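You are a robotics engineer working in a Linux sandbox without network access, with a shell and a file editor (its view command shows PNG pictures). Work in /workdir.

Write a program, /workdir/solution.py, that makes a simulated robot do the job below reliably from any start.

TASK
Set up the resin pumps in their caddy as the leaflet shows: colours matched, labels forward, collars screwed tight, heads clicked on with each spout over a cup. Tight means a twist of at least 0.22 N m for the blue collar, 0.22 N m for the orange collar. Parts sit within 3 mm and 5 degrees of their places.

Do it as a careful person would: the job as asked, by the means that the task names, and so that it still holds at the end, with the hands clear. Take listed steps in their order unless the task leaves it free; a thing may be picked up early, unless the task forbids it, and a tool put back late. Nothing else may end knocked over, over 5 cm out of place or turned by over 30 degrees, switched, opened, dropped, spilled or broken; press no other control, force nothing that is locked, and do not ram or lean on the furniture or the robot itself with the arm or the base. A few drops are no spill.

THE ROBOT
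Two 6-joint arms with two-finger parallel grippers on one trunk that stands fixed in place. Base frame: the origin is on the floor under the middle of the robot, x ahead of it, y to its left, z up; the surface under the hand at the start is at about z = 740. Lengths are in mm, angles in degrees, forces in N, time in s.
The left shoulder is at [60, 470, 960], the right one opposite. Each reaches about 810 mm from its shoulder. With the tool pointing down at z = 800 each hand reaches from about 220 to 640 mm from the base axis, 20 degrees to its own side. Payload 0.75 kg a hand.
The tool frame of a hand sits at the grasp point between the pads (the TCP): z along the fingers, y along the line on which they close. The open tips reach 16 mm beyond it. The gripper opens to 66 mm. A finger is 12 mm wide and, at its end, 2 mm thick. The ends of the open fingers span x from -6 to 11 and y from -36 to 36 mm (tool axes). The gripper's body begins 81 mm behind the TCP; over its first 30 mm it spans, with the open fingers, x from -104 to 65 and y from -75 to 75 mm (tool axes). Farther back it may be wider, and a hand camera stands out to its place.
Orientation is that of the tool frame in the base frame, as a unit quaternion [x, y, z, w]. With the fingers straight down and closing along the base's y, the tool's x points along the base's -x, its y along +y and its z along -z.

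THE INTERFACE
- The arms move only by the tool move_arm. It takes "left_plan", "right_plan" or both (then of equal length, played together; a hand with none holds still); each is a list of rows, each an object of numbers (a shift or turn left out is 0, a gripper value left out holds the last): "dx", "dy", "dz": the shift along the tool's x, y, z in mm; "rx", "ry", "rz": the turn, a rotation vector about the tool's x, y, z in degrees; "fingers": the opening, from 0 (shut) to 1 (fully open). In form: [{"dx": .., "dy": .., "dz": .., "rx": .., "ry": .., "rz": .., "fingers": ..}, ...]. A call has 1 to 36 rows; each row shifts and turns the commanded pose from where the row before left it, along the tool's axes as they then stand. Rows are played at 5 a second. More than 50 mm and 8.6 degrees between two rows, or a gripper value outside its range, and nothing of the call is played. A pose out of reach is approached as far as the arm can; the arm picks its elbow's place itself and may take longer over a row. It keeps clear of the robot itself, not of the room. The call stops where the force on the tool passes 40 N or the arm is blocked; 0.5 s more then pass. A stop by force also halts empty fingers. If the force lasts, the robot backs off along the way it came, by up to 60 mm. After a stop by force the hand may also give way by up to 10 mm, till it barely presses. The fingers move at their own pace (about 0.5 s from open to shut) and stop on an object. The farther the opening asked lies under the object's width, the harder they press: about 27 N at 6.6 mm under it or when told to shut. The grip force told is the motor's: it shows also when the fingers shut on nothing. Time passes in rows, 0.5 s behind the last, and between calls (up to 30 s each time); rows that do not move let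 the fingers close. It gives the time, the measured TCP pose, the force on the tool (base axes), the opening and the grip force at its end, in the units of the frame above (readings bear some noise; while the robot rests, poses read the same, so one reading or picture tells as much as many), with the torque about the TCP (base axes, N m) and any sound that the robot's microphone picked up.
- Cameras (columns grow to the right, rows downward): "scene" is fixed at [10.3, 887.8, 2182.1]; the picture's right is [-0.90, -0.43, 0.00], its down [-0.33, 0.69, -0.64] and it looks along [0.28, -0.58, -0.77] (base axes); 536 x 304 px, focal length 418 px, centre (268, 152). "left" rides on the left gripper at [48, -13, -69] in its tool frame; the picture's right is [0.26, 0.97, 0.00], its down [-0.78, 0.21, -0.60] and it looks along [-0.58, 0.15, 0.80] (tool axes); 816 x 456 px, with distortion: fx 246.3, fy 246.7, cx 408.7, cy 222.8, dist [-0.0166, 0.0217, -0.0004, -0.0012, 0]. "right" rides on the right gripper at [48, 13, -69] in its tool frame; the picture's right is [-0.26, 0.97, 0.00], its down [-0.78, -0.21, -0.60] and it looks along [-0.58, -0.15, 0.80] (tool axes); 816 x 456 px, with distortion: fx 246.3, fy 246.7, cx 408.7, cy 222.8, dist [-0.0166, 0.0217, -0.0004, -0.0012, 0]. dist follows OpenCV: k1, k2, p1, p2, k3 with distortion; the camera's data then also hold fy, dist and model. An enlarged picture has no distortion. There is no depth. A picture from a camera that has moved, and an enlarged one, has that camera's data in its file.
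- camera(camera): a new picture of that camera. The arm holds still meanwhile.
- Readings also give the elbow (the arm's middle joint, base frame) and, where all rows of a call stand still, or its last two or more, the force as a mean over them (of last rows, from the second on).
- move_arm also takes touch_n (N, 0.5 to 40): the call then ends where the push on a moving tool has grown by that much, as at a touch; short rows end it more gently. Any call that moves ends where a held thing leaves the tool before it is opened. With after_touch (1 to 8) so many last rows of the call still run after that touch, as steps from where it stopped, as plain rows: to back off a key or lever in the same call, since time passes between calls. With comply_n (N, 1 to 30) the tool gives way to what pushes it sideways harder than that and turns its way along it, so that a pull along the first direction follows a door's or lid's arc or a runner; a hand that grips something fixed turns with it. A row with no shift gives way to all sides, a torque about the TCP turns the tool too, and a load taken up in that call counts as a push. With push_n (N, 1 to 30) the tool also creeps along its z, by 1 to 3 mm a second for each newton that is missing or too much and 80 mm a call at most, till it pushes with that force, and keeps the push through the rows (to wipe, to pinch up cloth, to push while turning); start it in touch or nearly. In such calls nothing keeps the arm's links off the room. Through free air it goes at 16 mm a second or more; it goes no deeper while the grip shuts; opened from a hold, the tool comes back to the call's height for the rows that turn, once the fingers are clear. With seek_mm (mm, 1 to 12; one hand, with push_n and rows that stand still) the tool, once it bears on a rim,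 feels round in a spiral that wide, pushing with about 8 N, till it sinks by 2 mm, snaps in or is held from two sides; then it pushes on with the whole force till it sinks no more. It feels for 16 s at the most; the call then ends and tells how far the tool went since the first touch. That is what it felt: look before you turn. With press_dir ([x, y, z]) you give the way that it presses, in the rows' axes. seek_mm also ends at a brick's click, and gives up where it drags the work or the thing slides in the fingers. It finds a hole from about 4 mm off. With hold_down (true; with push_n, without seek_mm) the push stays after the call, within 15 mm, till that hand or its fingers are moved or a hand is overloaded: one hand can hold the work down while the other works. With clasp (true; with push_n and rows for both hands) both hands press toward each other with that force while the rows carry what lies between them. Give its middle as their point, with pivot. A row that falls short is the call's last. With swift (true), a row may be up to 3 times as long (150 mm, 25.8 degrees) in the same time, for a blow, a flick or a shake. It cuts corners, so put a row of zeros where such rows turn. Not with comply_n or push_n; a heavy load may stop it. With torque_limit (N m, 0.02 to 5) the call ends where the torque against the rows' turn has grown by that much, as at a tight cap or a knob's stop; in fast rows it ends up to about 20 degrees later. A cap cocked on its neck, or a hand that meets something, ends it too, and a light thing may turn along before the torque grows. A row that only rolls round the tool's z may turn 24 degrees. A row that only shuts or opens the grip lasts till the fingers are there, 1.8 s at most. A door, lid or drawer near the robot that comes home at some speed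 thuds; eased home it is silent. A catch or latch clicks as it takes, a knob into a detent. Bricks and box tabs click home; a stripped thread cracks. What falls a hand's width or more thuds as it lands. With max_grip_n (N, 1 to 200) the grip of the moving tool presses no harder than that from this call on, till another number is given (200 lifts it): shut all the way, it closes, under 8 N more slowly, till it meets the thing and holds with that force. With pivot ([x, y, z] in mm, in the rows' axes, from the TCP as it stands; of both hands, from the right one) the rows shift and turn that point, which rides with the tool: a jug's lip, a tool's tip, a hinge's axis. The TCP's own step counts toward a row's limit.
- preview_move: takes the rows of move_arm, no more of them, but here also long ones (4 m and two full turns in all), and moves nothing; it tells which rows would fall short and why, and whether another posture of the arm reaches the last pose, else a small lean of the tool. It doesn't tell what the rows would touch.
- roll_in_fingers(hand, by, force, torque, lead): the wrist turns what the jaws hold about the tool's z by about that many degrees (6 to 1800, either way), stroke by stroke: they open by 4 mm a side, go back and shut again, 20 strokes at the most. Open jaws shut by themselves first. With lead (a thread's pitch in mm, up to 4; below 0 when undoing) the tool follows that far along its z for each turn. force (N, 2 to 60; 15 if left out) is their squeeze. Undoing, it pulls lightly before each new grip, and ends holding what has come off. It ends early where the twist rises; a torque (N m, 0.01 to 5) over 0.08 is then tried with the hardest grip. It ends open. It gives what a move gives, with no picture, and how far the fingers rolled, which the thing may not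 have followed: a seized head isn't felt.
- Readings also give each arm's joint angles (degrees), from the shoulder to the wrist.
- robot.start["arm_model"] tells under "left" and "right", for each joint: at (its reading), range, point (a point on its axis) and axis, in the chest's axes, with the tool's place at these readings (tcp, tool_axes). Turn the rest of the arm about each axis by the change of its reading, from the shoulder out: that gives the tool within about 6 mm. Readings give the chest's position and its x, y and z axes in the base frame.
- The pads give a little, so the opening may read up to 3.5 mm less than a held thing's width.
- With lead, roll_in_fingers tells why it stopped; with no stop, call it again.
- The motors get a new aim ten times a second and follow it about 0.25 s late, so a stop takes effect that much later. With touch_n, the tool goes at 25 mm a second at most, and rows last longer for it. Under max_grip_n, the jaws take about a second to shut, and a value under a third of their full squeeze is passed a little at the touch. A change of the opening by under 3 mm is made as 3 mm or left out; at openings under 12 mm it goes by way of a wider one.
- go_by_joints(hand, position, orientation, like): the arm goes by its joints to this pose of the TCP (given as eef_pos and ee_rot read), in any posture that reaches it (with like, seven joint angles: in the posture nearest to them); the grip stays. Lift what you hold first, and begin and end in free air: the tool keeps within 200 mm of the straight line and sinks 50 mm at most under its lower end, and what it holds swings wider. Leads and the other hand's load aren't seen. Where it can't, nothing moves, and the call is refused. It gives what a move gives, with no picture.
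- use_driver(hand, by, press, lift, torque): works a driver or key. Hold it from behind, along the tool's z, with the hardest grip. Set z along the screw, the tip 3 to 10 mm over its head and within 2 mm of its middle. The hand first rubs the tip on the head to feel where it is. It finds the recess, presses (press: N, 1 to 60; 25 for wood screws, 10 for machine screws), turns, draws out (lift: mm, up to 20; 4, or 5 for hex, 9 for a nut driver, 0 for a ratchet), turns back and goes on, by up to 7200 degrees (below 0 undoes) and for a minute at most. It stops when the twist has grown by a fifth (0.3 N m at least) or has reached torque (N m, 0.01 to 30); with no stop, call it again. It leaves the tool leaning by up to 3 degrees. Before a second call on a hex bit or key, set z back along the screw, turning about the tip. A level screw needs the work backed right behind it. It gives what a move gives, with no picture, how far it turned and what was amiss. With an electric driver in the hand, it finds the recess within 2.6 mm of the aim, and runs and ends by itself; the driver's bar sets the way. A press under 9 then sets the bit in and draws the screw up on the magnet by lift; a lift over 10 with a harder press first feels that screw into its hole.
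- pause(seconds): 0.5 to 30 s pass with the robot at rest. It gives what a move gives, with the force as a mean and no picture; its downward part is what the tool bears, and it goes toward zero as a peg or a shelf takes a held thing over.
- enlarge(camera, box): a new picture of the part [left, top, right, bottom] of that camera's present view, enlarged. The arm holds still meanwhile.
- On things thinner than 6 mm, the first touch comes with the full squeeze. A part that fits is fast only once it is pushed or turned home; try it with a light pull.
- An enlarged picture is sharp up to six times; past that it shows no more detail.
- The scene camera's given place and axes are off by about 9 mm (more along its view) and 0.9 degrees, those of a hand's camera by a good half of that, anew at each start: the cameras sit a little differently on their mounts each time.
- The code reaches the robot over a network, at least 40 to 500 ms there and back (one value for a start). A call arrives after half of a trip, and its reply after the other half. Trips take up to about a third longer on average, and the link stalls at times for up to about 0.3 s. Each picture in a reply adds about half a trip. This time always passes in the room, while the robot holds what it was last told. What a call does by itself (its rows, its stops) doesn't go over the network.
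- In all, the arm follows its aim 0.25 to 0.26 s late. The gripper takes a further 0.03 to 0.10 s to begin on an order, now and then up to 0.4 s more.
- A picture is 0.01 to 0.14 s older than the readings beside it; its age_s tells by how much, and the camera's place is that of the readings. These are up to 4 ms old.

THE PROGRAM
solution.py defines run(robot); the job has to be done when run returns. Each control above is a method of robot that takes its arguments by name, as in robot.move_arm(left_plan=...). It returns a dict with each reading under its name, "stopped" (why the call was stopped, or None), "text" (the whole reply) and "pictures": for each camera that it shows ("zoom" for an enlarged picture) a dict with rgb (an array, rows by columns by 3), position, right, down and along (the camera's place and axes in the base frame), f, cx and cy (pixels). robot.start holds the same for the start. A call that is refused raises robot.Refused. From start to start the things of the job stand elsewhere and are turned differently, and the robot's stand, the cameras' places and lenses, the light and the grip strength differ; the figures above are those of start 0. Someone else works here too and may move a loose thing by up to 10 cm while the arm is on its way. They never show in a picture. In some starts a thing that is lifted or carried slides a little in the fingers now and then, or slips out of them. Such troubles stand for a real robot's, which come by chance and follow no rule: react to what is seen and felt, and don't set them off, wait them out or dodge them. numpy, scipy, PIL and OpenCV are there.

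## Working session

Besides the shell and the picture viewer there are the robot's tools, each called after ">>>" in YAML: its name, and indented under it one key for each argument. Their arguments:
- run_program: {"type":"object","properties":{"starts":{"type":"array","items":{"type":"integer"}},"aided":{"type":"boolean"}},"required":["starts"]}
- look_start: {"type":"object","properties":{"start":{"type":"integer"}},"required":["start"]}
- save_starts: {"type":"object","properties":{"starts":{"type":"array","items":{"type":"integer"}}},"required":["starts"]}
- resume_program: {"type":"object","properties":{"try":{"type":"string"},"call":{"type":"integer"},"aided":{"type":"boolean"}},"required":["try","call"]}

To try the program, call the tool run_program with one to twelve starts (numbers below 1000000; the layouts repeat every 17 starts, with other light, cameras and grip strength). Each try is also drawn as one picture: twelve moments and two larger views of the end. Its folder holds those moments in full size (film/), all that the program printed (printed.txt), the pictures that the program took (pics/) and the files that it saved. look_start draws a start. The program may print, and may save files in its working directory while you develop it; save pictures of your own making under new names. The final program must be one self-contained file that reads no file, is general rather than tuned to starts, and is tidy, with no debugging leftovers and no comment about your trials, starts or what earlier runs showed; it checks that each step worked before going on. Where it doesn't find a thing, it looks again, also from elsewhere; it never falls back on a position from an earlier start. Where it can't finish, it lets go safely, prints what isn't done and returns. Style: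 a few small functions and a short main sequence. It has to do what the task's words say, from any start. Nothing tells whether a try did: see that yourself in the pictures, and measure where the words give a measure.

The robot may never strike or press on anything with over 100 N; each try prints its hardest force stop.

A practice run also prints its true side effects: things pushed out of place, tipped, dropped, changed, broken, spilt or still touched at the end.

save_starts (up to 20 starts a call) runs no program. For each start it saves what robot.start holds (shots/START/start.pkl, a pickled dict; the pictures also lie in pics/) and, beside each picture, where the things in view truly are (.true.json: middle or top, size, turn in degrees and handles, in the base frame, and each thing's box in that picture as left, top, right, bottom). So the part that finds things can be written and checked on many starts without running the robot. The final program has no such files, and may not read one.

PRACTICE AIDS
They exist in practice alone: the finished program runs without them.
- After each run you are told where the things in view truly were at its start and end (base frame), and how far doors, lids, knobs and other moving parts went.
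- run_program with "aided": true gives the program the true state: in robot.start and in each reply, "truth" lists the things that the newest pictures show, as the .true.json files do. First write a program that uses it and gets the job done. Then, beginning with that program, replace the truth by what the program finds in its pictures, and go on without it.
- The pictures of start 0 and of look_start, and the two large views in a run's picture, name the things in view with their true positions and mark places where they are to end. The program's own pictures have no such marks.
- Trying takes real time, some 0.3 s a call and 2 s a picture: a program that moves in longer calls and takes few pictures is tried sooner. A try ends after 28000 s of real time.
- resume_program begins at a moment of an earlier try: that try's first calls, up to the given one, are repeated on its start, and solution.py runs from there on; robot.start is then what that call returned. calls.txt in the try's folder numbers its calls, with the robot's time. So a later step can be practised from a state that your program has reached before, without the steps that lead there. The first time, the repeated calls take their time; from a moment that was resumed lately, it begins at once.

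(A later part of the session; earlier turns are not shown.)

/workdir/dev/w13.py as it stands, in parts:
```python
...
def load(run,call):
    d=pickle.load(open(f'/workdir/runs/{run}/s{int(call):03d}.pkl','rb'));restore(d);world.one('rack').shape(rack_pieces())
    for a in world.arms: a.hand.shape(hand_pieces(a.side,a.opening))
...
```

```bash
cd /workdir; cat src/j_steps.py src/z_main.py; cat build.sh dev/hook.py
```

```text
# ---------------------------------------------------------------- the steps of the leaflet

COLLAR_RESTING, COLLAR_HOME, COLLAR_GRIP, COLLAR_WIDTH = -3.7, -12.9, 15.0, 35.7
PITCH, STROKE, TIGHT = 3.0, 268, 0.3
HEAD_HOME, HEAD_TOP = 24.0, 25.0


def learn_label(bottle):
    """Looks at a bottle from one side after another till its label shows."""
    directions = []
    while len(directions) < 4 and not label_of(bottle):
        view(bottle, 55, directions)
    return label_of(bottle)


def place_for(thing, colour):
    """Where the leaflet puts a thing; None for a bottle whose label does not show."""
    caddy = world.one("caddy")
    if thing.kind == "bottle":
        if not learn_label(thing):
            return None
        thing.colour, face = label_of(thing)
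        return Place(thing, caddy, shift(*POCKET[thing.colour], CADDY_FLOOR) @ turn("z", -90 * face), (48, 34))
    if thing.kind == "cup":
        return Place(thing, caddy, shift(*RING[colour], CADDY_FLOOR), (32, 18))
    if thing.kind == "pump":
        return Place(thing, world.one("bottle", colour), shift(z=BOTTLE_HEIGHT), (140, 26))
    pump = world.one("pump", colour)
    if thing.kind == "collar":
        return Place(thing, pump, shift(z=COLLAR_RESTING), (54, 34, 16))
    forward = turn("z", yaw_of(caddy.pose()) - 90 - yaw_of(pump.pose()))
    return Place(thing, pump, shift(z=HEAD_HOME) @ forward, (32, 22))


def misplacement(thing, place):
    """How far a thing is from its place: aside and above in mm, tilted and turned in degrees."""
    T = inv(place.pose()) @ thing.pose()
    return norm(T[:2, 3]), T[2, 3], angle_between(T[:3, 2], UP), yaw_of(T) * (SYMMETRY[thing.kind] > 0)


def sits(thing, place):
    aside, above, tilted, turned = misplacement(thing, place)
    log("SITS", thing, np.array([aside, above, tilted, turned]))
    return aside < 4.5 and above < (8 if thing.kind in ("collar", "head") else 3.5) and tilted < 8 and abs(turned) < 30


def install(thing, colour=None):
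    """Brings a thing into its place and sees that it sits there."""
    for _ in range(5):
        locate(thing, 1)
        place = place_for(thing, colour)
        if place and sits(thing, place):
            return thing.put(thing.pose(), spread(0.5, 0.5), place.base)
        world.snaps = 0
        carry_towards(thing, place)
    raise Trouble(f"the {thing} does not get to its place")


def from_above(thing, tool, width, headings=HEADINGS):
    """The arm, grip, width and posture with which a tool pose on a thing's axis is best reached."""
    grips, choices = Grips(tool[None], [width], 0.0, headings), []
    for arm in world.arms:
        options = Options(arm, thing, thing.pose(), 0, grips)
        choices += [(options.costs[grip] + abs(options.q[1][grip][5]) / 90, options, grip) for grip in options.ranked()]
    if not choices:
        raise Trouble(f"the {thing} cannot be reached from above")
    _, options, grip = min(choices, key=lambda choice: choice[0])
    return options.arm, thing, *grips.one(grip), options.q[0][grip]


def spin(arm, angle, pace, sink=0.0, **options):
    """Turns the tool about its axis by the last joint while it sinks by so much; gives why it stopped."""
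    end = fine_step(arm, (0, 0, 0), -sink * UP, sinking=True) + angle * np.eye(6)[5]
    return follow(arm, np.linspace(arm.joints(), end, int(abs(angle) / 5) + 2)[1:], 35, pace, **options)


def stroke(arm, collar, angle, pace, torque):
    """Takes a fresh grip on the collar and screws it on; tells whether it came to resist with this torque."""
    set_fingers(arm, opening_for(COLLAR_WIDTH))
    spin(arm, -STROKE / 2 - arm.readings[5], 8)
    goal = likeness(collar, collar.pose(), arm.pose() @ turn("y", 180)) @ shift(z=COLLAR_GRIP) @ turn("y", 180)
    settle(arm, goal, 2, tries=3)
    centre(arm, goal)
    set_fingers(arm, 0)
    if abs(arm.opening - COLLAR_WIDTH + 1) > 3:
        raise Trouble(f"the fingers have missed the {collar}")
    start, thread = arm.readings[5], max(collar.local[2, 3] - COLLAR_HOME, 0)
    stopped = spin(arm, angle, pace, min(angle * PITCH / 360, thread), torque_limit=torque)
    collar.local = shift(z=-min((arm.readings[5] - start) * PITCH / 360, thread)) @ collar.local
    log("ROLL", round(arm.readings[5] - start), torque, stopped)
    return "torque" in (stopped or "")


def tighten(collar):
    """Screws a collar down till it resists, proves the twist slowly, and sees that it is all the way down."""
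    arm, *grip = from_above(collar, shift(z=COLLAR_GRIP) @ turn("y", 180), COLLAR_WIDTH)
    close_on(arm, *grip)
    try:
        tight = any(stroke(arm, collar, STROKE, 8, 0.15) and stroke(arm, collar, 20, 1, TIGHT) for _ in range(8))
    finally:
        let_go(arm, opening_for(COLLAR_WIDTH))
        collar.loosen(spread(3, 3))
    locate(collar, 2)
    _, above, tilted, _ = misplacement(collar, place_for(collar, collar.colour))
    log("SITS screwed", tight, above + COLLAR_RESTING - COLLAR_HOME, tilted)
    if not tight or above + COLLAR_RESTING > COLLAR_HOME + 3.5 or tilted > 6:
        raise Trouble(f"the {collar} is not screwed tight")


def press_till_snap(arm):
    """Pushes straight down with the fingertips, harder and harder and rocking them in between, till something snaps."""
    per_newton, force = -np.degrees(arm.screws(carry(arm.pose(), FINGERTIPS)[0])[2]) / 1000 / JOINT_STIFFNESS, 0
    for more in (20, 5, 5):
        if not world.snaps:
            if strain_by(arm, more * per_newton)["stopped"]:
                return
            force += more
        if not world.snaps and wiggle(arm, FINGERTIPS):
            return
    strain_by(arm, -force * per_newton)


def click_on(head):
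    """Presses a head onto its stem till it is heard to snap."""
    arm, _, grip, _, posture = from_above(head, shift(z=HEAD_TOP) @ turn("y", 180) @ shift(*-FINGERTIPS), 0)
    approach(arm, head, grip, 15, posture)
    goal = shift(*carry(head.pose(), HEAD_TOP * UP)[0]) @ turn("z", yaw_of(arm.pose())) @ turn("x", 180) @ shift(*-FINGERTIPS)
    settle(arm, goal @ shift(z=-6), 2, tries=3)
    ease_down(arm, goal @ shift(z=3), FINGERTIPS, 5, loose=False)
    press_till_snap(arm)
    slide(arm, arm.pose() @ shift(z=-BACK_OFF))
    head.loosen(spread(1, 4))
    if not world.snaps:
        raise Trouble(f"the {head} does not click")


def aim_spout(head):
    """Turns a head till its spout points at the ring."""
    for _ in range(5):
        head.loosen(spread(1, 3))
        locate(head, 2)
        turned = misplacement(head, place_for(head, head.colour))[3]
        log("SITS spout", turned)
        if abs(turned) < 2.2:
            return
        arm, *grip = from_above(head, shift(z=22) @ turn("y", 180), 26, [0, 180])
        close_on(arm, *grip)
        head.loosen(spread(1, 3))
        track(photograph(arm, head.marks(100, 12)), head)
        turned = misplacement(head, place_for(head, head.colour))[3]
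        spin(arm, turned, 1)
        head.local = head.local @ turn("z", -turned)
        let_go(arm, opening_for(26))
    raise Trouble(f"the spout of the {head} does not stay over its ring")


def fit_collar(collar):
    install(collar, collar.colour)
    tighten(collar)
    collar.fast = True


def fit_head(head):
    if not head.fast:
        install(head, head.colour)
        aim_spout(head)
        click_on(head)
        head.fast = True
    aim_spout(head)


def bring_caddy():
    caddy = world.one("caddy")
    for leeway in np.linspace(1, 1.8, 7):
        if drag_caddy(caddy, leeway):
            return
    raise Trouble("the caddy does not come within reach")


def attempt(step, *arguments):
    """Does a step, and does it again from the beginning if it goes wrong; tells whether it worked."""
    for _ in range(4):
        try:
            step(*arguments)
            return True
        except Exception as trouble:
            print(trouble)
            log(traceback.format_exc() if not isinstance(trouble, Trouble) else "")
                recover()
    return False


def furnish(robot):
    """Sets up the arms and the things to be found."""
    world.begin(robot)
    world.arms += [Arm("left", 1), Arm("right", -1)]
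    world.things += [Thing("caddy", caddy_pieces()), Thing("leaflet", leaflet_pieces()),
                     Thing("rack", rack_pieces(*COLOURS)), Thing("board", board_pieces())]
    for colour in COLOURS:
        world.things += [Thing("bottle", bottle_pieces()), Thing("pump", pump_pieces(colour), colour),
                         Thing("collar", collar_pieces(colour), colour), Thing("head", head_pieces(colour), colour),
                         Thing("cup", cup_pieces())]


def fit_bottles():
    for bottle in sorted(world.all("bottle"), key=lambda bottle: bottle.middle()[0]):
        install(bottle)


def fit_cup(colour):
    ring = carry(world.one("caddy").pose(), (*RING[colour], 0))
    free = [cup for cup in world.all("cup") if cup.colour in (None, colour)]
    cup = min(free, key=lambda cup: (cup.colour != colour, norm(cup.middle() - ring)))
    cup.colour = colour
    install(cup, colour)


def look_over():
    """Sees that the later steps have left spouts and cups as they should be."""
    for colour in COLOURS:
        fit_head(world.one("head", colour))
    for colour in COLOURS:
        fit_cup(colour)


def leaflet_steps():
    """What is to be done, in the order of the leaflet."""
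    steps = [("bottles in their pockets", fit_bottles)]
    steps += [(f"{colour} pump in its bottle", install, world.one("pump", colour), colour) for colour in COLOURS]
    steps += [(f"{colour} collar tight", fit_collar, world.one("collar", colour)) for colour in COLOURS]
    steps += [(f"{colour} head clicked on", fit_head, world.one("head", colour)) for colour in COLOURS]
    return steps + [(f"cup under the {colour} spout", fit_cup, colour) for colour in COLOURS] + [("last look", look_over)]


def run(robot):
    furnish(robot)
    todo = [("finding the parts", survey), ("caddy within reach", bring_caddy)] + leaflet_steps()
    while todo and attempt(*todo[0][1:]):
        todo.pop(0)
    for arm in world.arms:
        attempt(park, arm)
    print("Not done: " + ", ".join(step[0] for step in todo) if todo else "All done.")
#!/bin/bash
# ./build.sh            final program;  ./build.sh dev [main.py]  with hooks
cd /workdir
if [ -z "$1" ]; then cat src/*.py > solution.py
elif [ -n "$2" ]; then cat src/*.py $2 dev/hook.py > solution.py
else cat src/*.py dev/hook.py > solution.py; fi
python3 -m py_compile solution.py && wc -l solution.py

# ======================= development hooks (not part of the final program)
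import pickle, time, traceback, sys
np.set_printoptions(precision=1, suppress=True, linewidth=200)
DEV = dict(log=open("log.txt", "w"), n=0, truth={}, t0=time.time(), time=0, calls=0)
def log(*a):
    print(f"[{DEV['calls']} t{DEV['time']:.0f}]", *a, file=DEV["log"], flush=True)
def snapshot():
    out = []
    for f in world.frames:
        d = {k: v for k, v in f.__dict__.items() if k in ("local", "known", "colour", "kind", "errors", "readings", "to_joints", "leftover", "opening", "grey", "labels", "name", "width", "lead", "play", "fast")}
        d["parent"] = world.frames.index(f.parent) if getattr(f, "parent", None) else None
        d["held"] = world.frames.index(f.held) if getattr(f, "held", None) else None
        out.append(d)
    return dict(frames=out, P=world.covariance.astype(np.float64), truth=dict(DEV["truth"]))
class Spy:
    def __init__(s, robot):
        s.robot, s.start, s.Refused = robot, robot.start, robot.Refused
        s.keep(robot.start)
    def keep(s, r):
        ts = r.get("truth") or []
        for name in {t["name"] for t in ts}:
            new = [t for t in ts if t["name"] == name]
            if name == "dosing cup" and len(new) == 1:
                old = DEV["truth"].get(name, [])
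                new += sorted(old, key=lambda t: -norm(np.subtract(t["centre"], new[0]["centre"])))[:len(old) > 1 or (len(old) == 1 and norm(np.subtract(old[0]["centre"], new[0]["centre"])) > 30)]
            DEV["truth"][name] = new
    def __getattr__(s, name):
        def call(**k):
            r = getattr(s.robot, name)(**k)
            DEV["calls"] += 1; DEV["time"] = r.get("time", DEV["time"]); s.keep(r); DEV["reply"] = r
            DEV.setdefault("all", []).append((name, k, {a: b for a, b in r.items() if a not in ("pictures", "truth")}))
            if name != "enlarge":
                h = k.get("hand") or ("left" if "left_plan" in k else "right")
                extra = " | ".join(l for l in r["text"].split("\n") if not l.startswith(("time", "left_", "right_", "chest", "picture", "scene", "Picture")) and "joints allow" not in l and "stops so far" not in l)[:700]
                log("   ", name, h, len(k.get(h + "_plan", ())), {a: b for a, b in k.items() if "plan" not in a}, r[h + "_eef_pos"], "F", r[h + "_force"], "w", r[h + "_gripper_width"], f"Tz {world.arms[h == 'right'].pose()[:3, 2] @ r[h + '_ft_torque']:.2f} q6 {r[h + '_joint angles'][6]}" * (DEV.get("tz", 0)), extra)
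            return r
        return call
_photograph = photograph
def photograph(arm, points):
    p = _photograph(arm, points); DEV["n"] += 1; p.n = DEV["n"]
    d = DEV["reply"]["pictures"]["zoom"]
    pickle.dump(dict(snapshot(), jpg=cv2.imencode(".jpg", np.ascontiguousarray(d["rgb"][..., ::-1]), [cv2.IMWRITE_JPEG_QUALITY, 96, cv2.IMWRITE_JPEG_SAMPLING_FACTOR, cv2.IMWRITE_JPEG_SAMPLING_FACTOR_444])[1], f=p.f, centre=p.centre, arm=arm.name, call=DEV["calls"]), open(f"p{p.n:03d}.pkl", "wb"))
    log("PIC", p.n, arm.name, "f", round(p.f))
    return p
TRUE_NAME = {"caddy": "pump caddy", "rack": "pump board", "board": "bottle board", "leaflet": "leaflet", "cup": "dosing cup", "blue cup": "dosing cup", "orange cup": "dosing cup", "blue bottle": "square resin bottle", "orange bottle": "square hardener bottle", "blue head": "blue pump head", "orange head": "orange pump head"}
def truth_error(thing, T=None):
    T = thing.pose() if T is None else T
    names = ["square resin bottle", "square hardener bottle"] if str(thing) == "bottle" else [TRUE_NAME.get(str(thing), str(thing))]
    ts = [t for n in names for t in DEV["truth"].get(n, [])]
    if not ts: return ""
    m = carry(T, thing.centre)[0]; t = min(ts, key=lambda t: norm(m - t["centre"]))
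    return f"err {m - t['centre']} tilt {angle_between(T[:3, 2], UP):.0f}/{t['tilt']} yaw {yaw_of(T):.0f}/{t['yaw']:.0f}"
_fine = fine_step
def fine_step(arm, point, move, *a, **k):
    if not k: log("      fine", np.array(move), f"z {carry(arm.pose(), point)[0, 2]:.1f}")
    return _fine(arm, point, move, *a, **k)
_fuse = World.fuse
def fuse(self, residual, noise):
    fit = getattr(residual, "__self__", None)
    if fit is None: return _fuse(self, residual, noise)
    s = fit.surprise(); _fuse(self, residual, noise)
    if fit.thing.kind != "hand": log("  fused", fit.thing, f"q {fit.quality:.2f} seen {fit.seen:.2f} chi {s:.0f}", truth_error(fit.thing))
World.fuse = fuse
def traced(name):
    f = globals()[name]
    def g(*a, **k):
        show = lambda v: getattr(v, "name", None) or (str(v) if isinstance(v, (Thing, str, int, float)) else "")
        t = time.process_time()
        if name in MARK: pickle.dump(snapshot(), open(f"s{DEV['calls']:03d}.pkl", "wb"))
        if name != "settle": log(">>", name, *[show(v) for v in a])
        try: r = f(*a, **k)
        except Trouble as e:
            log("!!", name, e); raise
        if name == "plan_transfer" and r[1] is None: log("<< plan none")
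        elif name == "plan_transfer": log("<< plan", round(r[0], 1), r[1].arm.name, describe(r[1].grips, r[2]), r[3] and describe(r[1].grips, r[3]), r[4].pose()[:3, 3], f"cpu {time.process_time() - t:.1f}")
        elif name in ("ease_down", "settle", "refit"): log("<<", name, r if r is None else round(r, 1))
        return r
    globals()[name] = g
def describe(g, k):
    T = g.poses[k]; return f"w{g.widths[k[1]]} h{k[0] * 15} lean{angle_between(T[:3, 2], -UP) * (1 if T[2, 0] < 0 else -1):.0f} at{T[:3, 3]}"
MARK = ("bring_caddy", "install", "tighten", "click_on", "aim_spout")
for name in MARK + ("plan_transfer", "pick_up", "hand_over", "set_down", "locate", "let_go", "settle", "recover", "ease_down", "wiggle", "call_watcher", "refit", "drag_caddy", "scan", "draw_out"):
    if name in globals(): traced(name)
def resume(robot, path):
    """world as it was at a mark of an earlier try"""
    robot.start["pictures"] = dict(robot.start.get("pictures") or {})
    for n in ("left", "right"):
        if n not in robot.start["pictures"]: robot.start["pictures"][n] = dict(rgb=np.zeros((456, 816, 3), np.uint8), f=246.3, cx=408.7, cy=222.8)
    furnish(robot); d = pickle.loads(path)
    for p in world.all("pump"): p.seats[world.one("rack")] = shift(*RACK_HOLE[p.colour])
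    for f, v in zip(world.frames, d["frames"]):
        v = dict(v); p, h = v.pop("parent"), v.pop("held"); f.__dict__.update(v)
        if isinstance(f, Arm): f.held = world.frames[h] if h else None; f.true_pose = None; f.hand.shape(hand_pieces(f.side, f.opening))
        else: f.parent = world.frames[p] if p is not None else None
    world.covariance = d["P"].copy(); world.one("rack").shape(rack_pieces()); DEV["truth"].update(d["truth"])
    for b in world.all("bottle"): b.shape(bottle_pieces(*label_of(b)))
    for arm in world.arms:
        if arm.name + "_joint angles" in robot.start: arm.note(robot.start)
_run = run
def run(robot):
    try: _run(Spy(robot))
    except Exception:
        log(traceback.format_exc()); print(traceback.format_exc()[-900:])
    pickle.dump(snapshot(), open("end.pkl", "wb")); pickle.dump((DEV.get("all"), {a: b for a, b in robot.start.items() if a != "pictures"}), open("calls.pkl", "wb"))
    log("real", round(time.time() - DEV["t0"]), "cpu", round(time.process_time()))
```

```bash
cd /workdir; cat dev/w20.py; ls runs 2>/dev/null | tail -3; ls; cat dev/m_sing.py; cd dev; python3 w20.py 026 | cut -c1-420 | head -30
```

```text
from off import *
import re
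for f in sorted(glob.glob(f'/workdir/runs/{sys.argv[1]}_*/calls.pkl')):
    calls,_=pickle.load(open(f,'rb'));last=-9
    for i,(n,k,r) in enumerate(calls):
        m=re.search(r'(\w+) hand out of reach.*row (\d+) \((.*)\)',r['text'])
        if not m or n!='move_arm':continue
        if i-last<3: last=i;continue
        last=i
        arm=[a for a in world.arms if a.name==m.group(1)][0]
        j=i-1
        while calls[j][0]!='move_arm':j-=1
        conv=lambda r:np.delete(r[arm.name+'_joint angles'],2)*np.array([-arm.side,1,1,-arm.side,1,-arm.side])
        q=conv(calls[j][2]);T=arm.forward(q);qs=[q]
        for row in k[arm.name+'_plan']:
            T=T@twist([row.get(x,0) for x in("dx","dy","dz","rx","ry","rz")])
            c=np.array([arm.inverse(T,b) for b in(1,-1)]);c[:,[3,5]]=q[[3,5]]+wrap(c[:,[3,5]]-q[[3,5]]);q=c[np.nan_to_num(np.abs(c-q).max(1),nan=999).argmin()];qs.append(q)
        row=int(m.group(2));print(f.split('/')[-2],i+1,arm.name,'row',row,'of',len(qs)-1,m.group(3)[-62:-22])
        print('   start',qs[0].round(),'end plan',qs[-1].round());print('   before',qs[max(row-3,0)].round(),'at',qs[row].round(),'got',conv(r).round())
026_start8
026_start9
027_start0
__pycache__
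build.sh
dev
pics
runs
shots
solution.py
src
start0
v

def run(robot):
    furnish(robot)
    arm = world.arms[0]
    for a in world.arms: park(a)
    for q4 in (0, 45):
        base = np.array([-20, -5, 120, q4, 12, 20.])
        follow(arm, joint_path(np.array([arm.joints(), base])))
        log("AT", arm.readings)
        for step, first in ((8.4, 3.6), (8.4, 6), (8.4, 7.8), (4, 4), (4, 2), (2, 1)):
            line = ""
            for lateral in (-4, -3, -2, -1.5, -1, -0.5, 0, 0.5, 1, 1.5, 2, 3, 4):
                q = arm.readings.copy(); T0 = arm.forward(q)
                bends = q[4] - first - step * np.arange(0, 1 + int(24 / step))
                poses = [T0]
                for k, b in enumerate(np.r_[q[4], bends]):
                    L = arm.links(np.r_[q[:4], b, q[5]])
                    poses.append(L[4] @ turn("z", lateral) @ inv(L[4]) @ L[-1])
                rows = [dict(zip(("dx", "dy", "dz", "rx", "ry", "rz"), untwist(inv(A) @ B).tolist())) for A, B in zip(poses, poses[1:])]
                r = robot.robot.preview_move(left_plan=rows)
                if lateral == 4 and step == 2: log(r["text"][:900])
                line += " x" if "short" in r["text"] and "none" not in r["text"][:200] else " ."
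                DEV.setdefault("texts", []).append(r["text"])
            log("SING", q4, step, first, line)
    pickle.dump(DEV["texts"], open("texts.pkl", "wb"))
026_start10 161 left row 8 of 25  that pose from this posture; short by 2
   start [ -73.   43.   83.  -74.  -39. -128.] end plan [  2. -27. 127.   1.  80.  -1.]
   before [-55.  26.  94. -57. -15. -96.] at [-50.  22.  96. -50.   5. -92.] got [ -50.   22.   97.  -42.   -1. -100.]
026_start10 398 left row 14 of 21  that pose from this posture; short by 1
   start [  4. -27. 128.  -2.  79.   2.] end plan [-78.  24. 116. -36. -36. -59.]
   before [-51.   7. 120. -24.  16. -39.] at [-56.  10. 119. -28.  -5. -42.] got [-55.  10. 120. -21.   0. -47.]
026_start10 420 left row 12 of 29  that pose from this posture; short by 1
   start [-77.  24. 115. -36. -35. -58.] end plan [  3. -26. 127.   0.  80.   0.]
   before [-42.  -5. 127. -32. -17. -32.] at [-34.  -8. 125. -34.   4. -27.] got [-35.  -8. 127. -14.  -1. -47.]
026_start10 577 left row 19 of 36  that pose from this posture; short by 2
   start [-56.  27. 115.  44. -49. 110.] end plan [  4. -26. 127.  -0.  80.   1.]
   before [-23.   1. 132.  17. -14.  62.] at [-22.  -3. 133.  12.   6.  59.] got [-23.  -2. 133.  23.  -1.  48.]
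026_start13 243 left row 16 of 36 e that pose from this posture; short by 
   start [-59.  42. 104.  20. -31.  69.] end plan [  2. -28. 127.   3.  80.   3.]
   before [-30.   8. 139. -11. -17.  54.] at [-26.   6. 138. -33.   2.  67.] got [-26.   6. 139.  16.  -2.  18.]
026_start16 218 right row 1 of 2 e that pose from this posture; short by 
   start [ 48.  32. 101.  11.  40. 134.] end plan [ 48.  32. 101.  11.  40. 134.]
   before [ 48.  32. 101.  11.  40. 134.] at [ 48.  32. 101.  11.  40. 134.] got [ 48.  32. 101.  11.  40. 134.]
026_start4 739 right row 14 of 31 e that pose from this posture; short by 
   start [ -5. -28. 130.   4.  82.  -5.] end plan [  24.   50.   61. -132.  -84.   13.]
   before [  8.   6.  99. -54.  18.   1.] at [  9.   9.  96. -68.  -3.  11.] got [  9.   9.  97. -56.   0.  -2.]
026_start6 443 right row 10 of 20 e that pose from this posture; short by 
   start [ 28.  29. 136. -76. -60.  63.] end plan [ -3. -29. 128.  -1.  78.  -7.]
   before [ 17.   9. 133. -50. -20.  38.] at [ 15.   4. 132. -49.   3.  38.] got [ 15.   5. 133. -52.  -0.  41.]
026_start6 711 left row 10 of 36 m would meet the robot's body; short by 
   start [-91.  42.  80.  73.  72. 136.] end plan [-13. -18. 117.  36.  65.  35.]
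   before [-110.   29.   67.   61.   64.  131.] at [-117.   25.   62.   56.   60.  129.] got [-115.   27.   64.   58.   61.  128.]
026_start6 838 left row 32 of 36  would meet the robot's body; short by 2
   start [  6. -28. 129.  -3.  82.   7.] end plan [-113.   -1.   73.   60.   14.  -36.]
   before [-113.   -4.   71.   57.   12.  -36.] at [-114.   -3.   70.   60.  -10.  -39.] got [-111.   -4.   72.   62.   -4.  -40.]
```

```bash
cd /workdir; python3 - <<'E'
import pickle,glob,collections,re
c=collections.Counter()
for f in sorted(glob.glob('runs/026_*/calls.pkl')):
    calls,_=pickle.load(open(f,'rb'))
    for i,(n,k,r) in enumerate(calls):
        for l in r['text'].split('\n'):
            if l.startswith(("time","left_","right_","chest","picture","scene","Picture")): continue
            c[(n,re.sub(r'[-\d.]+','#',l)[:260], bool(r.get('stopped')))]+=1
for k,v in c.most_common(): print(v,k)
t=pickle.load(open('runs/027_start0/texts.pkl','rb'))
for x in sorted(set(re.sub(r'[-\d.]+','#',x) for x in t)): print(repr(x[:600]))
E
grep SING runs/027_start0/log.txt
```

```text
4419 ('move_arm', "right joints allow a turn about the tool's z of: [#, #]", False)
2668 ('enlarge', '# times; it has an f, cx and cy of its own', False)
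2316 ('move_arm', 'stops so far: #', False)
1851 ('move_arm', "left joints allow a turn about the tool's z of: [#, #]", False)
278 ('move_arm', 'hardest press of base, trunk or arm so far: # N', False)
46 ('move_arm', "right joints allow a turn about the tool's z of: [#, #]", True)
38 ('move_arm', 'stopped in row # (right hand): the torque grew by the amount asked; the commanded pose is now the measured one', True)
24 ('move_arm', 'stops so far: #', True)
19 ('move_arm', 'heard: snap', False)
9 ('move_arm', "left hand out of reach, approached as far as the arm can: row # (row #: the arm can't take that pose from this posture; short by # mm and # degrees)", False)
5 ('move_arm', "right hand out of reach, approached as far as the arm can: row # (row #: the arm can't take that pose from this posture; short by # mm and # degrees)", False)
5 ('move_arm', "left hand out of reach, approached as far as the arm can: row # (row #: the arm would meet the robot's body; short by # mm and # degrees)", False)
4 ('move_arm', 'stopped in row # (right hand): the arm was blocked; the commanded pose is now the measured one', True)
4 ('move_arm', 'stopped in row # (right hand): the held thing left the tool; the commanded pose is now the measured one', True)
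3 ('move_arm', "left joints allow a turn about the tool's z of: [#, #]", True)
3 ('move_arm', 'hardest press of base, trunk or arm so far: # N', True)
2 ('move_arm', 'stopped in row # (left hand): the held thing left the tool; the commanded pose is now the measured one', True)
1 ('move_arm', 'the left wrist leant on something, up to # N', False)
1 ('move_arm', "left hand out of reach, approached as far as the arm can: row # (row #: the arm would meet the robot's body; short by # mm and # degrees)", True)
1 ('move_arm', 'the left forearm leant on something, up to # N', True)
1 ('move_arm', "stopped in row # (left hand): the arm was blocked (forearm on the robot's body); the commanded pose is now the measured one", True)
1 ('move_arm', 'the left forearm leant on something, up to # N', False)
1 ('move_arm', 'heard: thud', False)
1 ('move_arm', 'heard: pop', False)
'every row is in reach'
'left hand would fall short: row # (row #: joint # at its end (# is at the shoulder); short by # mm and # degrees; another posture of the arm reaches the last pose)'
"left hand would fall short: row # (row #: the arm can't take that pose from this posture; short by # mm and # degrees; another posture of the arm reaches the last pose)"
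"left hand would fall short: row #, # (row #: the arm can't take that pose from this posture; short by # mm and # degrees; another posture of the arm reaches the last pose)"
'left hand would fall short: row #, #, # (row #: joint # at its end (# is at the shoulder); short by # mm and # degrees; another posture of the arm reaches the last pose)'
"left hand would fall short: row #, #, # (row #: the arm can't take that pose from this posture; short by # mm and # degrees; another posture of the arm reaches the last pose)"
"left hand would fall short: row #, #, #, # (row #: the arm can't take that pose from this posture; short by # mm and # degrees; another posture of the arm reaches the last pose)"
"left hand would fall short: row #, #, #, #, # (row #: the arm can't take that pose from this posture; short by # mm and # degrees; another posture of the arm reaches the last pose)"
"left hand would fall short: row #, #, #, #, #, # (row #: the arm can't take that pose from this posture; short by # mm and # degrees; another posture of the arm reaches the last pose)"
"left hand would fall short: row #, #, #, #, #, #, # (row #: the arm can't take that pose from this posture; short by # mm and # degrees; another posture of the arm reaches the last pose)"
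[3 t10] SING 0 8.4 3.6  . x x x x . . . . x x x x
[3 t10] SING 0 8.4 6  x x x x x x . . x x x x x
[3 t10] SING 0 8.4 7.8  x x x x x x . . x x x x x
[3 t10] SING 0 4 4  x x x x x x . . x x x x .
[3 t10] SING 0 4 2  x x x x x x . . x x x x .
[3 t10] SING 0 2 1  . x x x x x . . . x x x .
[4 t40] SING 45 8.4 3.6  x x x x x x . . . x x x x
[4 t40] SING 45 8.4 6  . x x x x x . . x x x x x
[4 t40] SING 45 8.4 7.8  x x x x x x . . x x x x x
[4 t40] SING 45 4 4  x x x x x . . . x x x x x
[4 t40] SING 45 4 2  x x x x x . . . x x x x x
[4 t40] SING 45 2 1  . x x x x x . . x x x x x
```

```bash
cd /workdir; grep -n "leant\|was blocked" runs/026_*/log.txt | cut -c1-330; grep -n "^\[21[5-9] " runs/026_start16/log.txt | cut -c1-300
```

```text
runs/026_start10/log.txt:205:[97 t209]     move_arm right 9 {} [362.5, -125.0, 780.9] F [2.8, 6.0, 1.5] w 54.1  stopped in row 9 (right hand): the arm was blocked; the commanded pose is now the measured one
runs/026_start13/log.txt:183:[95 t209]     move_arm right 9 {} [360.7, -127.7, 785.1] F [-4.5, -4.4, -0.5] w 55.7  stopped in row 9 (right hand): the arm was blocked; the commanded pose is now the measured one
runs/026_start5/log.txt:190:[97 t207]     move_arm right 10 {} [362.6, -110.9, 784.0] F [-1.0, -3.1, 1.4] w 54.8  stopped in row 10 (right hand): the arm was blocked; the commanded pose is now the measured one
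runs/026_start6/log.txt:172:[84 t179]     move_arm right 36 {} [391.3, -129.1, 789.3] F [-6.1, -2.3, 1.4] w 58.8  stopped in row 36 (right hand): the arm was blocked; the commanded pose is now the measured one
runs/026_start6/log.txt:1371:[711 t1332]     move_arm left 36 {} [-57.2, -121.5, 1104.0] F [2.5, 1.2, -7.9] w 66.0  left hand out of reach, approached as far as the arm can: row 10 (row 10: the arm would meet the robot's body; short by 9.0 mm and 1.0 degrees) | the left wrist leant on something, up to 10 N
runs/026_start6/log.txt:1372:[712 t1333]     move_arm left 12 {} [-52.8, -141.1, 1153.2] F [-1.7, -3.7, 2.3] w 66.0  left hand out of reach, approached as far as the arm can: row 2 (row 2: the arm would meet the robot's body; short by 21.0 mm and 5.0 degrees) | the left forearm leant on something, up to 69 N | hardest press of b
runs/026_start6/log.txt:1374:[713 t1334]     move_arm right 2 {} [283.0, -91.6, 893.9] F [-2.5, -3.5, -0.6] w 53.9  the left forearm leant on something, up to 21 N | hardest press of base, trunk or arm so far: 69 N
392:[215 t391]     move_arm right 14 {} [355.2, -113.8, 781.0] F [16.3, 10.5, -9.8] w 53.9  
393:[216 t393]     move_arm right 5 {} [348.8, -115.0, 782.1] F [15.0, 1.6, -6.2] w 54.0  
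394:[217 t395]     move_arm right 6 {'comply_n': 1} [347.7, -115.1, 782.3] F [5.0, -7.6, -5.1] w 54.0  
395:[217 t395] >> let_go right 66.0
396:[218 t397]     move_arm right 2 {} [347.3, -115.5, 782.2] F [-1.7, -2.3, 0.3] w 66.0  right hand out of reach, approached as far as the arm can: row 1 (row 1: the arm can't take that pose from this posture; short by 0.0 mm and 3.0 degrees)
397:[219 t399]     move_arm right 6 {} [326.3, -107.9, 828.7] F [5.7, 6.7, -4.1] w 66.0  
398:[219 t399] >> drag_caddy caddy
399:[219 t399] >> locate caddy 1 
```

```bash
cd /workdir; cat dev/ls_; grep -n "<< ease_down\|>> set_down\|!!\|>> wiggle" runs/026_start6/log.txt | cut -c1-160 | tail -60
```

```text
#!/bin/bash
# ls_ run [from] [to] : outline of a log
awk -v a=${2:-0} -v b=${3:-99999} '{n=substr($1,2)+0} n>=a && n<=b' /workdir/runs/$1/log.txt | grep -E 'Error|>> (install|tighten|hand_over|wiggle|recover|drag|scan|click|aim)|<< (plan|ease|refit)|!! (install|tighten|bring|click|aim)|SITS|real|sound|heard|click' | sed -e 's/ t[0-9]*\]/]/; s/  */ /g; s/\[ /[/g; s/>> //; s/<< //; s/ cpu .*//; s/ease_down/ease/' | cut -c1-${W:-150} | awk '{k=$2; if (k=="scan" && last=="scan") next; last=k; if (k=="install"||k=="tighten"||k=="!!") printf "\n"; printf "%s ", $0}'; echo
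303:[160 t292] !! bring_caddy the caddy does not come within reach
458:[248 t422] !! bring_caddy the caddy does not come within reach
609:[331 t556] >> set_down left 
616:[334 t572] !! set_down the blue bottle cannot be set down as it is held
617:[334 t572] !! install the blue bottle cannot be set down as it is held
621:[335 t576] >> set_down left 
648:[349 t600] << ease_down 0.4
679:[363 t620] >> set_down left 
742:[393 t672] << ease_down 0.9
780:[412 t711] >> set_down left 
844:[442 t754] << ease_down 1.7
882:[460 t791] >> set_down right 
932:[483 t824] << ease_down 1.0
966:[498 t854] >> set_down right 
1014:[520 t885] << ease_down 0.6
1051:[536 t912] >> set_down right 
1097:[557 t941] >> wiggle right 
1106:[562 t954] << ease_down 1.9
1240:[648 t1216] !! tighten the blue collar is not screwed tight
1314:[684 t1284] >> set_down right 
1361:[705 t1316] >> wiggle right 
1370:[710 t1329] << ease_down -0.6
1479:[774 t1507] >> set_down right 
1523:[794 t1534] << ease_down 1.9
1564:[813 t1566] << ease_down 2.5
1605:[834 t1602] >> set_down right 
1645:[854 t1639] >> wiggle right 
1648:[856 t1648] << ease_down 13.2
1674:[868 t1660] >> wiggle right 
1679:[871 t1671] << ease_down 12.8
1705:[882 t1682] >> wiggle right 
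1710:[885 t1692] << ease_down 12.6
1712:[886 t1693] !! set_down the orange head does not go into its place
1713:[886 t1693] !! install the orange head does not go into its place
1717:[887 t1695] >> set_down right 
1718:[887 t1695] !! set_down the orange head cannot be set down as it is held
1719:[887 t1695] >> set_down right 
1720:[887 t1695] !! set_down the orange head cannot be set down as it is held
1721:[887 t1695] >> set_down right 
1722:[887 t1695] !! set_down the orange head cannot be set down as it is held
1723:[887 t1695] >> set_down right 
1724:[887 t1695] !! set_down the orange head cannot be set down as it is held
1725:[887 t1695] >> set_down right 
1726:[887 t1695] !! set_down the orange head cannot be set down as it is held
1829:[943 t1799] >> set_down right 
1853:[955 t1817] << ease_down 1.2
1882:[968 t1835] >> set_down right 
1919:[985 t1858] >> wiggle right 
1932:[992 t1874] << ease_down 2.9
1973:[1011 t1907] << ease_down 2.3
2011:[1029 t1939] >> set_down left 
2057:[1050 t1971] << ease_down -2.5
2098:[1069 t2012] >> set_down left 
2144:[1088 t2040] << ease_down -2.7
```

```bash
cd /workdir; sed -n 1578,1735p runs/026_start6/log.txt | grep -v "fine\|PIC" | cut -c1-175
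```

```text
[820 t1577] >> locate orange head 1
[821 t1581]     move_arm right 13 {} [524.8, -453.9, 844.2] F [-11.7, 1.2, 2.4] w 66.0  hardest press of base, trunk or arm so far: 69 N
[822 t1581]   fused orange head q 0.85 seen 1.00 chi 4 err [-2.3  0.5 -0.6] tilt 17/19 yaw -153/-65
[822 t1581] SITS orange head [ 419.9 -161.1   16.3  126.8]
[822 t1581] >> plan_transfer orange head 
[822 t1581] << plan 3.1 right w26.0 h45 lean-20 at[ 0.  0. 19.] None [282.6 -94.2 908.2] cpu 1.4
[822 t1581] >> pick_up orange head  
[823 t1588]     move_arm right 22 {} [509.5, -450.4, 805.3] F [-7.2, 1.3, 2.9] w 46.1  hardest press of base, trunk or arm so far: 69 N
[824 t1589]     move_arm right 3 {} [509.5, -452.4, 805.6] F [-7.7, 1.7, 1.5] w 46.1  hardest press of base, trunk or arm so far: 69 N
[824 t1589] << settle 2.0
[825 t1589]   fused orange head q 0.99 seen 0.87 chi 9 err [-2.5  0.3 -0.6] tilt 17/19 yaw -153/-65
[826 t1592]     move_arm right 5 {} [514.6, -447.7, 785.5] F [-7.5, 0.9, 3.2] w 46.1  hardest press of base, trunk or arm so far: 69 N
[826 t1592] << settle 2.8
[827 t1592]   fused orange head q 0.99 seen 0.80 chi 3 err [-2.6  0.3 -0.5] tilt 17/19 yaw -153/-65
[828 t1593]     move_arm right 3 {} [514.1, -447.1, 787.8] F [6.5, -2.7, -5.6] w 46.1  hardest press of base, trunk or arm so far: 69 N
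[828 t1593] << settle 1.1
[829 t1595]     move_arm right 6 {} [525.7, -438.6, 769.3] F [-7.6, -1.5, 4.1] w 46.1  hardest press of base, trunk or arm so far: 69 N
[830 t1597]     move_arm right 4 {} [524.9, -437.8, 767.7] F [5.1, -3.4, 1.5] w 45.7  hardest press of base, trunk or arm so far: 69 N
[831 t1598]     move_arm right 3 {} [523.8, -435.0, 767.9] F [-9.2, -1.4, 3.6] w 46.1  hardest press of base, trunk or arm so far: 69 N
[831 t1598] << settle 0.7
[832 t1599]     move_arm right 2 {'max_grip_n': 200} [524.1, -429.4, 768.0] F [-4.2, 1.1, 1.8] w 24.1  hardest press of base, trunk or arm so far: 69 N
[833 t1602]     move_arm right 8 {} [522.8, -428.6, 807.5] F [6.5, -0.6, -5.4] w 24.1  hardest press of base, trunk or arm so far: 69 N
[834 t1602]   fused orange head q 0.91 seen 0.53 chi 1 err [-1.5 -1.6  0.6] tilt 15/16 yaw -152/-60
[834 t1602] >> set_down right 
[835 t1610]     move_arm right 36 {} [286.8, -122.6, 1022.5] F [-0.1, 0.3, -4.7] w 24.1  hardest press of base, trunk or arm so far: 69 N
[836 t1612]     move_arm right 7 {} [284.0, -94.4, 953.4] F [-4.6, -9.7, -2.2] w 24.1  hardest press of base, trunk or arm so far: 69 N
[837 t1612]   fused orange head q 0.83 seen 0.52 chi 0 err [0.9 0.1 1.6] tilt 3/6 yaw 80/170
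[837 t1612] >> call_watcher right 
[838 t1620]     move_arm left 36 {} [-131.7, 4.4, 1451.2] F [7.5, 5.3, -3.5] w 65.3  left hand out of reach, approached as far as the arm can: row 32 (row 32: the arm would me
[839 t1621]     move_arm left 17 {} [-132.5, 4.9, 1451.3] F [9.7, 5.2, -2.6] w 65.6  left hand out of reach, approached as far as the arm can: row 1 (row 1: the arm would meet
[840 t1626]     move_arm left 20 {} [167.3, -39.1, 966.9] F [0.1, -0.1, 3.2] w 66.0  hardest press of base, trunk or arm so far: 69 N
[841 t1626]   fused orange head q 0.78 seen 0.50 chi 0 err [ 0.8 -0.4  1.2] tilt 3/6 yaw 80/170
[842 t1626]   fused orange head q 0.91 seen 0.69 chi 3 err [ 1.  -0.1  1.2] tilt 4/6 yaw 79/170
[842 t1626]   fused orange pump q 0.92 seen 0.19 chi 4 err [ 2.5 -1.2  0.1] tilt 1/0 yaw -56/-48
[843 t1628]     move_arm right 5 {} [285.3, -92.4, 960.4] F [1.1, 2.1, -3.3] w 24.0  hardest press of base, trunk or arm so far: 69 N
[844 t1630]     move_arm right 3 {} [284.2, -90.8, 961.6] F [-0.9, -0.6, -3.7] w 24.0  hardest press of base, trunk or arm so far: 69 N
[844 t1630] << settle 0.9
[845 t1630]   fused orange head q 0.89 seen 0.40 chi 0 err [0.7 0.7 1.7] tilt 0/2 yaw 80/171
[846 t1630]   fused orange head q 0.92 seen 0.65 chi 2 err [0.7 0.5 0.9] tilt 1/2 yaw 80/171
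[846 t1630]   fused orange pump q 0.91 seen 0.20 chi 4 err [ 2.6 -1.2  0.1] tilt 1/0 yaw -56/-48
[847 t1632]     move_arm right 5 {} [283.0, -88.8, 950.3] F [1.2, 1.3, 3.1] w 24.0  hardest press of base, trunk or arm so far: 69 N
[847 t1632] << settle 1.8
[848 t1632]   fused orange head q 0.90 seen 0.40 chi 0 err [0.1 0.2 1.3] tilt 1/2 yaw 80/171
[849 t1632]   fused orange head q 0.93 seen 0.66 chi 1 err [ 1.2 -0.   1.3] tilt 2/2 yaw 80/171
[849 t1632]   fused orange pump q 0.91 seen 0.20 chi 3 err [ 2.7 -1.3  0. ] tilt 1/0 yaw -56/-48
[849 t1632] >> ease_down right   12
[850 t1634]     move_arm right 3 {} [282.9, -90.3, 946.7] F [0.5, 0.7, 1.4] w 24.0  hardest press of base, trunk or arm so far: 69 N
[851 t1635]     move_arm right 3 {} [282.8, -90.3, 943.8] F [-0.6, -1.4, 2.3] w 24.0  hardest press of base, trunk or arm so far: 69 N
[852 t1637]     move_arm right 3 {} [283.1, -90.0, 941.8] F [-2.1, -5.1, 2.8] w 24.0  hardest press of base, trunk or arm so far: 69 N
[853 t1638]     move_arm right 3 {} [283.2, -89.8, 941.8] F [-2.3, -7.1, 5.1] w 24.0  hardest press of base, trunk or arm so far: 69 N
[854 t1639]     move_arm right 3 {} [283.2, -89.7, 941.8] F [-4.9, -8.5, 8.9] w 24.0  hardest press of base, trunk or arm so far: 69 N
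[854 t1639] >> wiggle right 
[855 t1647]     move_arm right 33 {} [283.5, -89.2, 942.0] F [-1.9, -3.5, 10.9] w 24.0  hardest press of base, trunk or arm so far: 69 N
[856 t1648]     move_arm right 4 {} [283.5, -88.7, 942.1] F [-1.6, -2.3, 5.2] w 24.0  hardest press of base, trunk or arm so far: 69 N
[856 t1648] << ease_down 13.2
[857 t1650]     move_arm right 4 {} [281.6, -89.8, 947.6] F [0.8, 2.6, -3.8] w 24.0  hardest press of base, trunk or arm so far: 69 N
[858 t1650]   fused orange head q 0.92 seen 0.40 chi 0 err [ 0.  -0.   0.8] tilt 1/3 yaw 80/171
[859 t1650]   fused orange head q 0.94 seen 0.69 chi 1 err [0.4 0.  1.1] tilt 2/3 yaw 80/171
[859 t1650]   fused orange pump q 0.92 seen 0.19 chi 5 err [ 2.7 -1.3 -0. ] tilt 1/0 yaw -56/-48
[860 t1652]     move_arm right 3 {} [285.0, -88.5, 951.1] F [1.5, 5.8, -1.8] w 24.0  hardest press of base, trunk or arm so far: 69 N
[861 t1653]     move_arm right 3 {} [284.1, -90.8, 950.1] F [3.7, 10.3, 0.6] w 24.0  hardest press of base, trunk or arm so far: 69 N
[861 t1653] << settle 0.8
[862 t1653]   fused orange head q 0.89 seen 0.39 chi 0 err [1.  0.  0.9] tilt 0/1 yaw 80/171
[863 t1653]   fused orange head q 0.93 seen 0.69 chi 1 err [ 1.  -0.1  0.9] tilt 1/1 yaw 80/171
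[863 t1653]   fused orange pump q 0.92 seen 0.19 chi 4 err [ 2.8 -1.3 -0. ] tilt 1/0 yaw -56/-48
[863 t1653] >> ease_down right   12
[864 t1655]     move_arm right 3 {} [283.2, -91.7, 945.4] F [-1.9, -2.2, 1.6] w 24.0  hardest press of base, trunk or arm so far: 69 N
[865 t1656]     move_arm right 3 {} [283.7, -90.6, 944.9] F [-0.6, -1.6, 2.0] w 24.0  hardest press of base, trunk or arm so far: 69 N
[866 t1658]     move_arm right 3 {} [284.9, -90.3, 942.3] F [-0.6, -1.1, 2.3] w 24.0  hardest press of base, trunk or arm so far: 69 N
[867 t1659]     move_arm right 3 {} [285.3, -90.0, 941.6] F [-3.0, -5.3, 4.5] w 24.0  hardest press of base, trunk or arm so far: 69 N
[868 t1660]     move_arm right 3 {} [285.3, -90.0, 941.5] F [-0.7, -0.6, 9.5] w 24.0  hardest press of base, trunk or arm so far: 69 N
[868 t1660] >> wiggle right 
[869 t1668]     move_arm right 33 {} [285.2, -90.4, 941.5] F [0.5, 1.8, 11.5] w 24.0  hardest press of base, trunk or arm so far: 69 N
[870 t1669]     move_arm right 3 {} [285.3, -90.3, 941.5] F [-1.1, 1.2, 14.5] w 24.0  hardest press of base, trunk or arm so far: 69 N
[871 t1671]     move_arm right 4 {} [285.4, -89.9, 941.5] F [1.4, 3.7, 8.7] w 24.0  hardest press of base, trunk or arm so far: 69 N
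[871 t1671] << ease_down 12.8
[872 t1672]     move_arm right 4 {} [284.7, -90.2, 948.1] F [-0.4, -1.3, -5.1] w 24.0  hardest press of base, trunk or arm so far: 69 N
[873 t1672]   fused orange head q 0.85 seen 0.39 chi 0 err [ 0.6 -0.3  1.1] tilt 1/1 yaw 80/171
[874 t1672]   fused orange head q 0.93 seen 0.68 chi 0 err [ 0.7 -0.4  1.4] tilt 0/1 yaw 79/171
[874 t1672]   fused orange pump q 0.92 seen 0.19 chi 4 err [ 2.8 -1.4 -0.1] tilt 1/0 yaw -56/-47
[874 t1672] << settle 2.1
[875 t1672]   fused orange head q 0.88 seen 0.39 chi 0 err [ 0.5 -0.2  1.6] tilt 1/1 yaw 79/171
[876 t1672]   fused orange head q 0.93 seen 0.68 chi 0 err [ 0.6 -0.2  1.7] tilt 0/1 yaw 79/171
[876 t1672]   fused orange pump q 0.92 seen 0.19 chi 3 err [ 2.9 -1.4 -0.1] tilt 1/0 yaw -56/-47
[876 t1672] >> ease_down right   12
[877 t1675]     move_arm right 3 {} [284.0, -88.9, 947.3] F [-4.3, -8.1, -0.3] w 24.0  hardest press of base, trunk or arm so far: 69 N
[878 t1676]     move_arm right 3 {} [285.8, -89.6, 947.6] F [-2.9, -6.1, -0.5] w 24.0  hardest press of base, trunk or arm so far: 69 N
[879 t1678]     move_arm right 3 {} [284.6, -89.7, 943.4] F [-2.4, -5.6, 0.0] w 24.0  hardest press of base, trunk or arm so far: 69 N
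[880 t1679]     move_arm right 3 {} [285.4, -90.1, 941.6] F [-3.1, -7.1, -0.3] w 24.0  hardest press of base, trunk or arm so far: 69 N
[881 t1680]     move_arm right 3 {} [285.5, -90.0, 941.6] F [-3.2, -6.7, 5.1] w 24.0  hardest press of base, trunk or arm so far: 69 N
[882 t1682]     move_arm right 3 {} [285.7, -89.8, 941.5] F [-4.9, -10.9, 6.1] w 24.0  hardest press of base, trunk or arm so far: 69 N
[882 t1682] >> wiggle right 
[883 t1689]     move_arm right 32 {} [286.0, -88.2, 941.1] F [-1.0, -2.4, 8.5] w 24.0  hardest press of base, trunk or arm so far: 69 N
[884 t1690]     move_arm right 3 {} [286.2, -88.0, 941.1] F [-0.7, -1.1, 12.1] w 24.0  hardest press of base, trunk or arm so far: 69 N
[885 t1692]     move_arm right 4 {} [286.1, -87.9, 941.1] F [0.2, 1.6, 3.3] w 24.0  hardest press of base, trunk or arm so far: 69 N
[885 t1692] << ease_down 12.6
[886 t1693]     move_arm right 4 {} [284.3, -90.1, 950.1] F [0.5, 3.3, -4.2] w 24.0  hardest press of base, trunk or arm so far: 69 N
[886 t1693] !! set_down the orange head does not go into its place
[886 t1693] !! install the orange head does not go into its place
[886 t1693] 
[886 t1693] >> recover
[887 t1695]     move_arm right 5 {} [284.5, -91.1, 989.4] F [0.6, -0.8, -4.7] w 24.0  hardest press of base, trunk or arm so far: 69 N
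[887 t1695] >> set_down right 
[887 t1695] !! set_down the orange head cannot be set down as it is held
[887 t1695] >> set_down right 
[887 t1695] !! set_down the orange head cannot be set down as it is held
[887 t1695] >> set_down right 
[887 t1695] !! set_down the orange head cannot be set down as it is held
[887 t1695] >> set_down right 
[887 t1695] !! set_down the orange head cannot be set down as it is held
[887 t1695] >> set_down right 
[887 t1695] !! set_down the orange head cannot be set down as it is held
[887 t1695] >> let_go right 44.1
[888 t1696]     move_arm right 2 {} [285.1, -90.6, 990.6] F [2.8, 4.5, -2.2] w 44.0  heard: thud | hardest press of base, trunk or arm so far: 69 N
[889 t1698]     move_arm right 6 {} [279.1, -75.5, 1032.7] F [-5.5, -13.9, -5.0] w 44.0  hardest press of base, trunk or arm so far: 69 N
[889 t1698] >> install orange head orange
[889 t1698] >> locate orange head 1
[890 t1706]     move_arm left 36 {} [251.9, 426.4, 976.9] F [-1.6, 0.7, -3.2] w 66.0  hardest press of base, trunk or arm so far: 69 N
[891 t1708]     move_arm left 5 {} [264.7, 474.2, 993.0] F [0.1, 0.3, -2.8] w 66.0  hardest press of base, trunk or arm so far: 69 N
[892 t1710]     move_arm right 5 {} [246.3, -53.6, 1064.3] F [3.7, 12.2, 4.2] w 66.0  hardest press of base, trunk or arm so far: 69 N
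```

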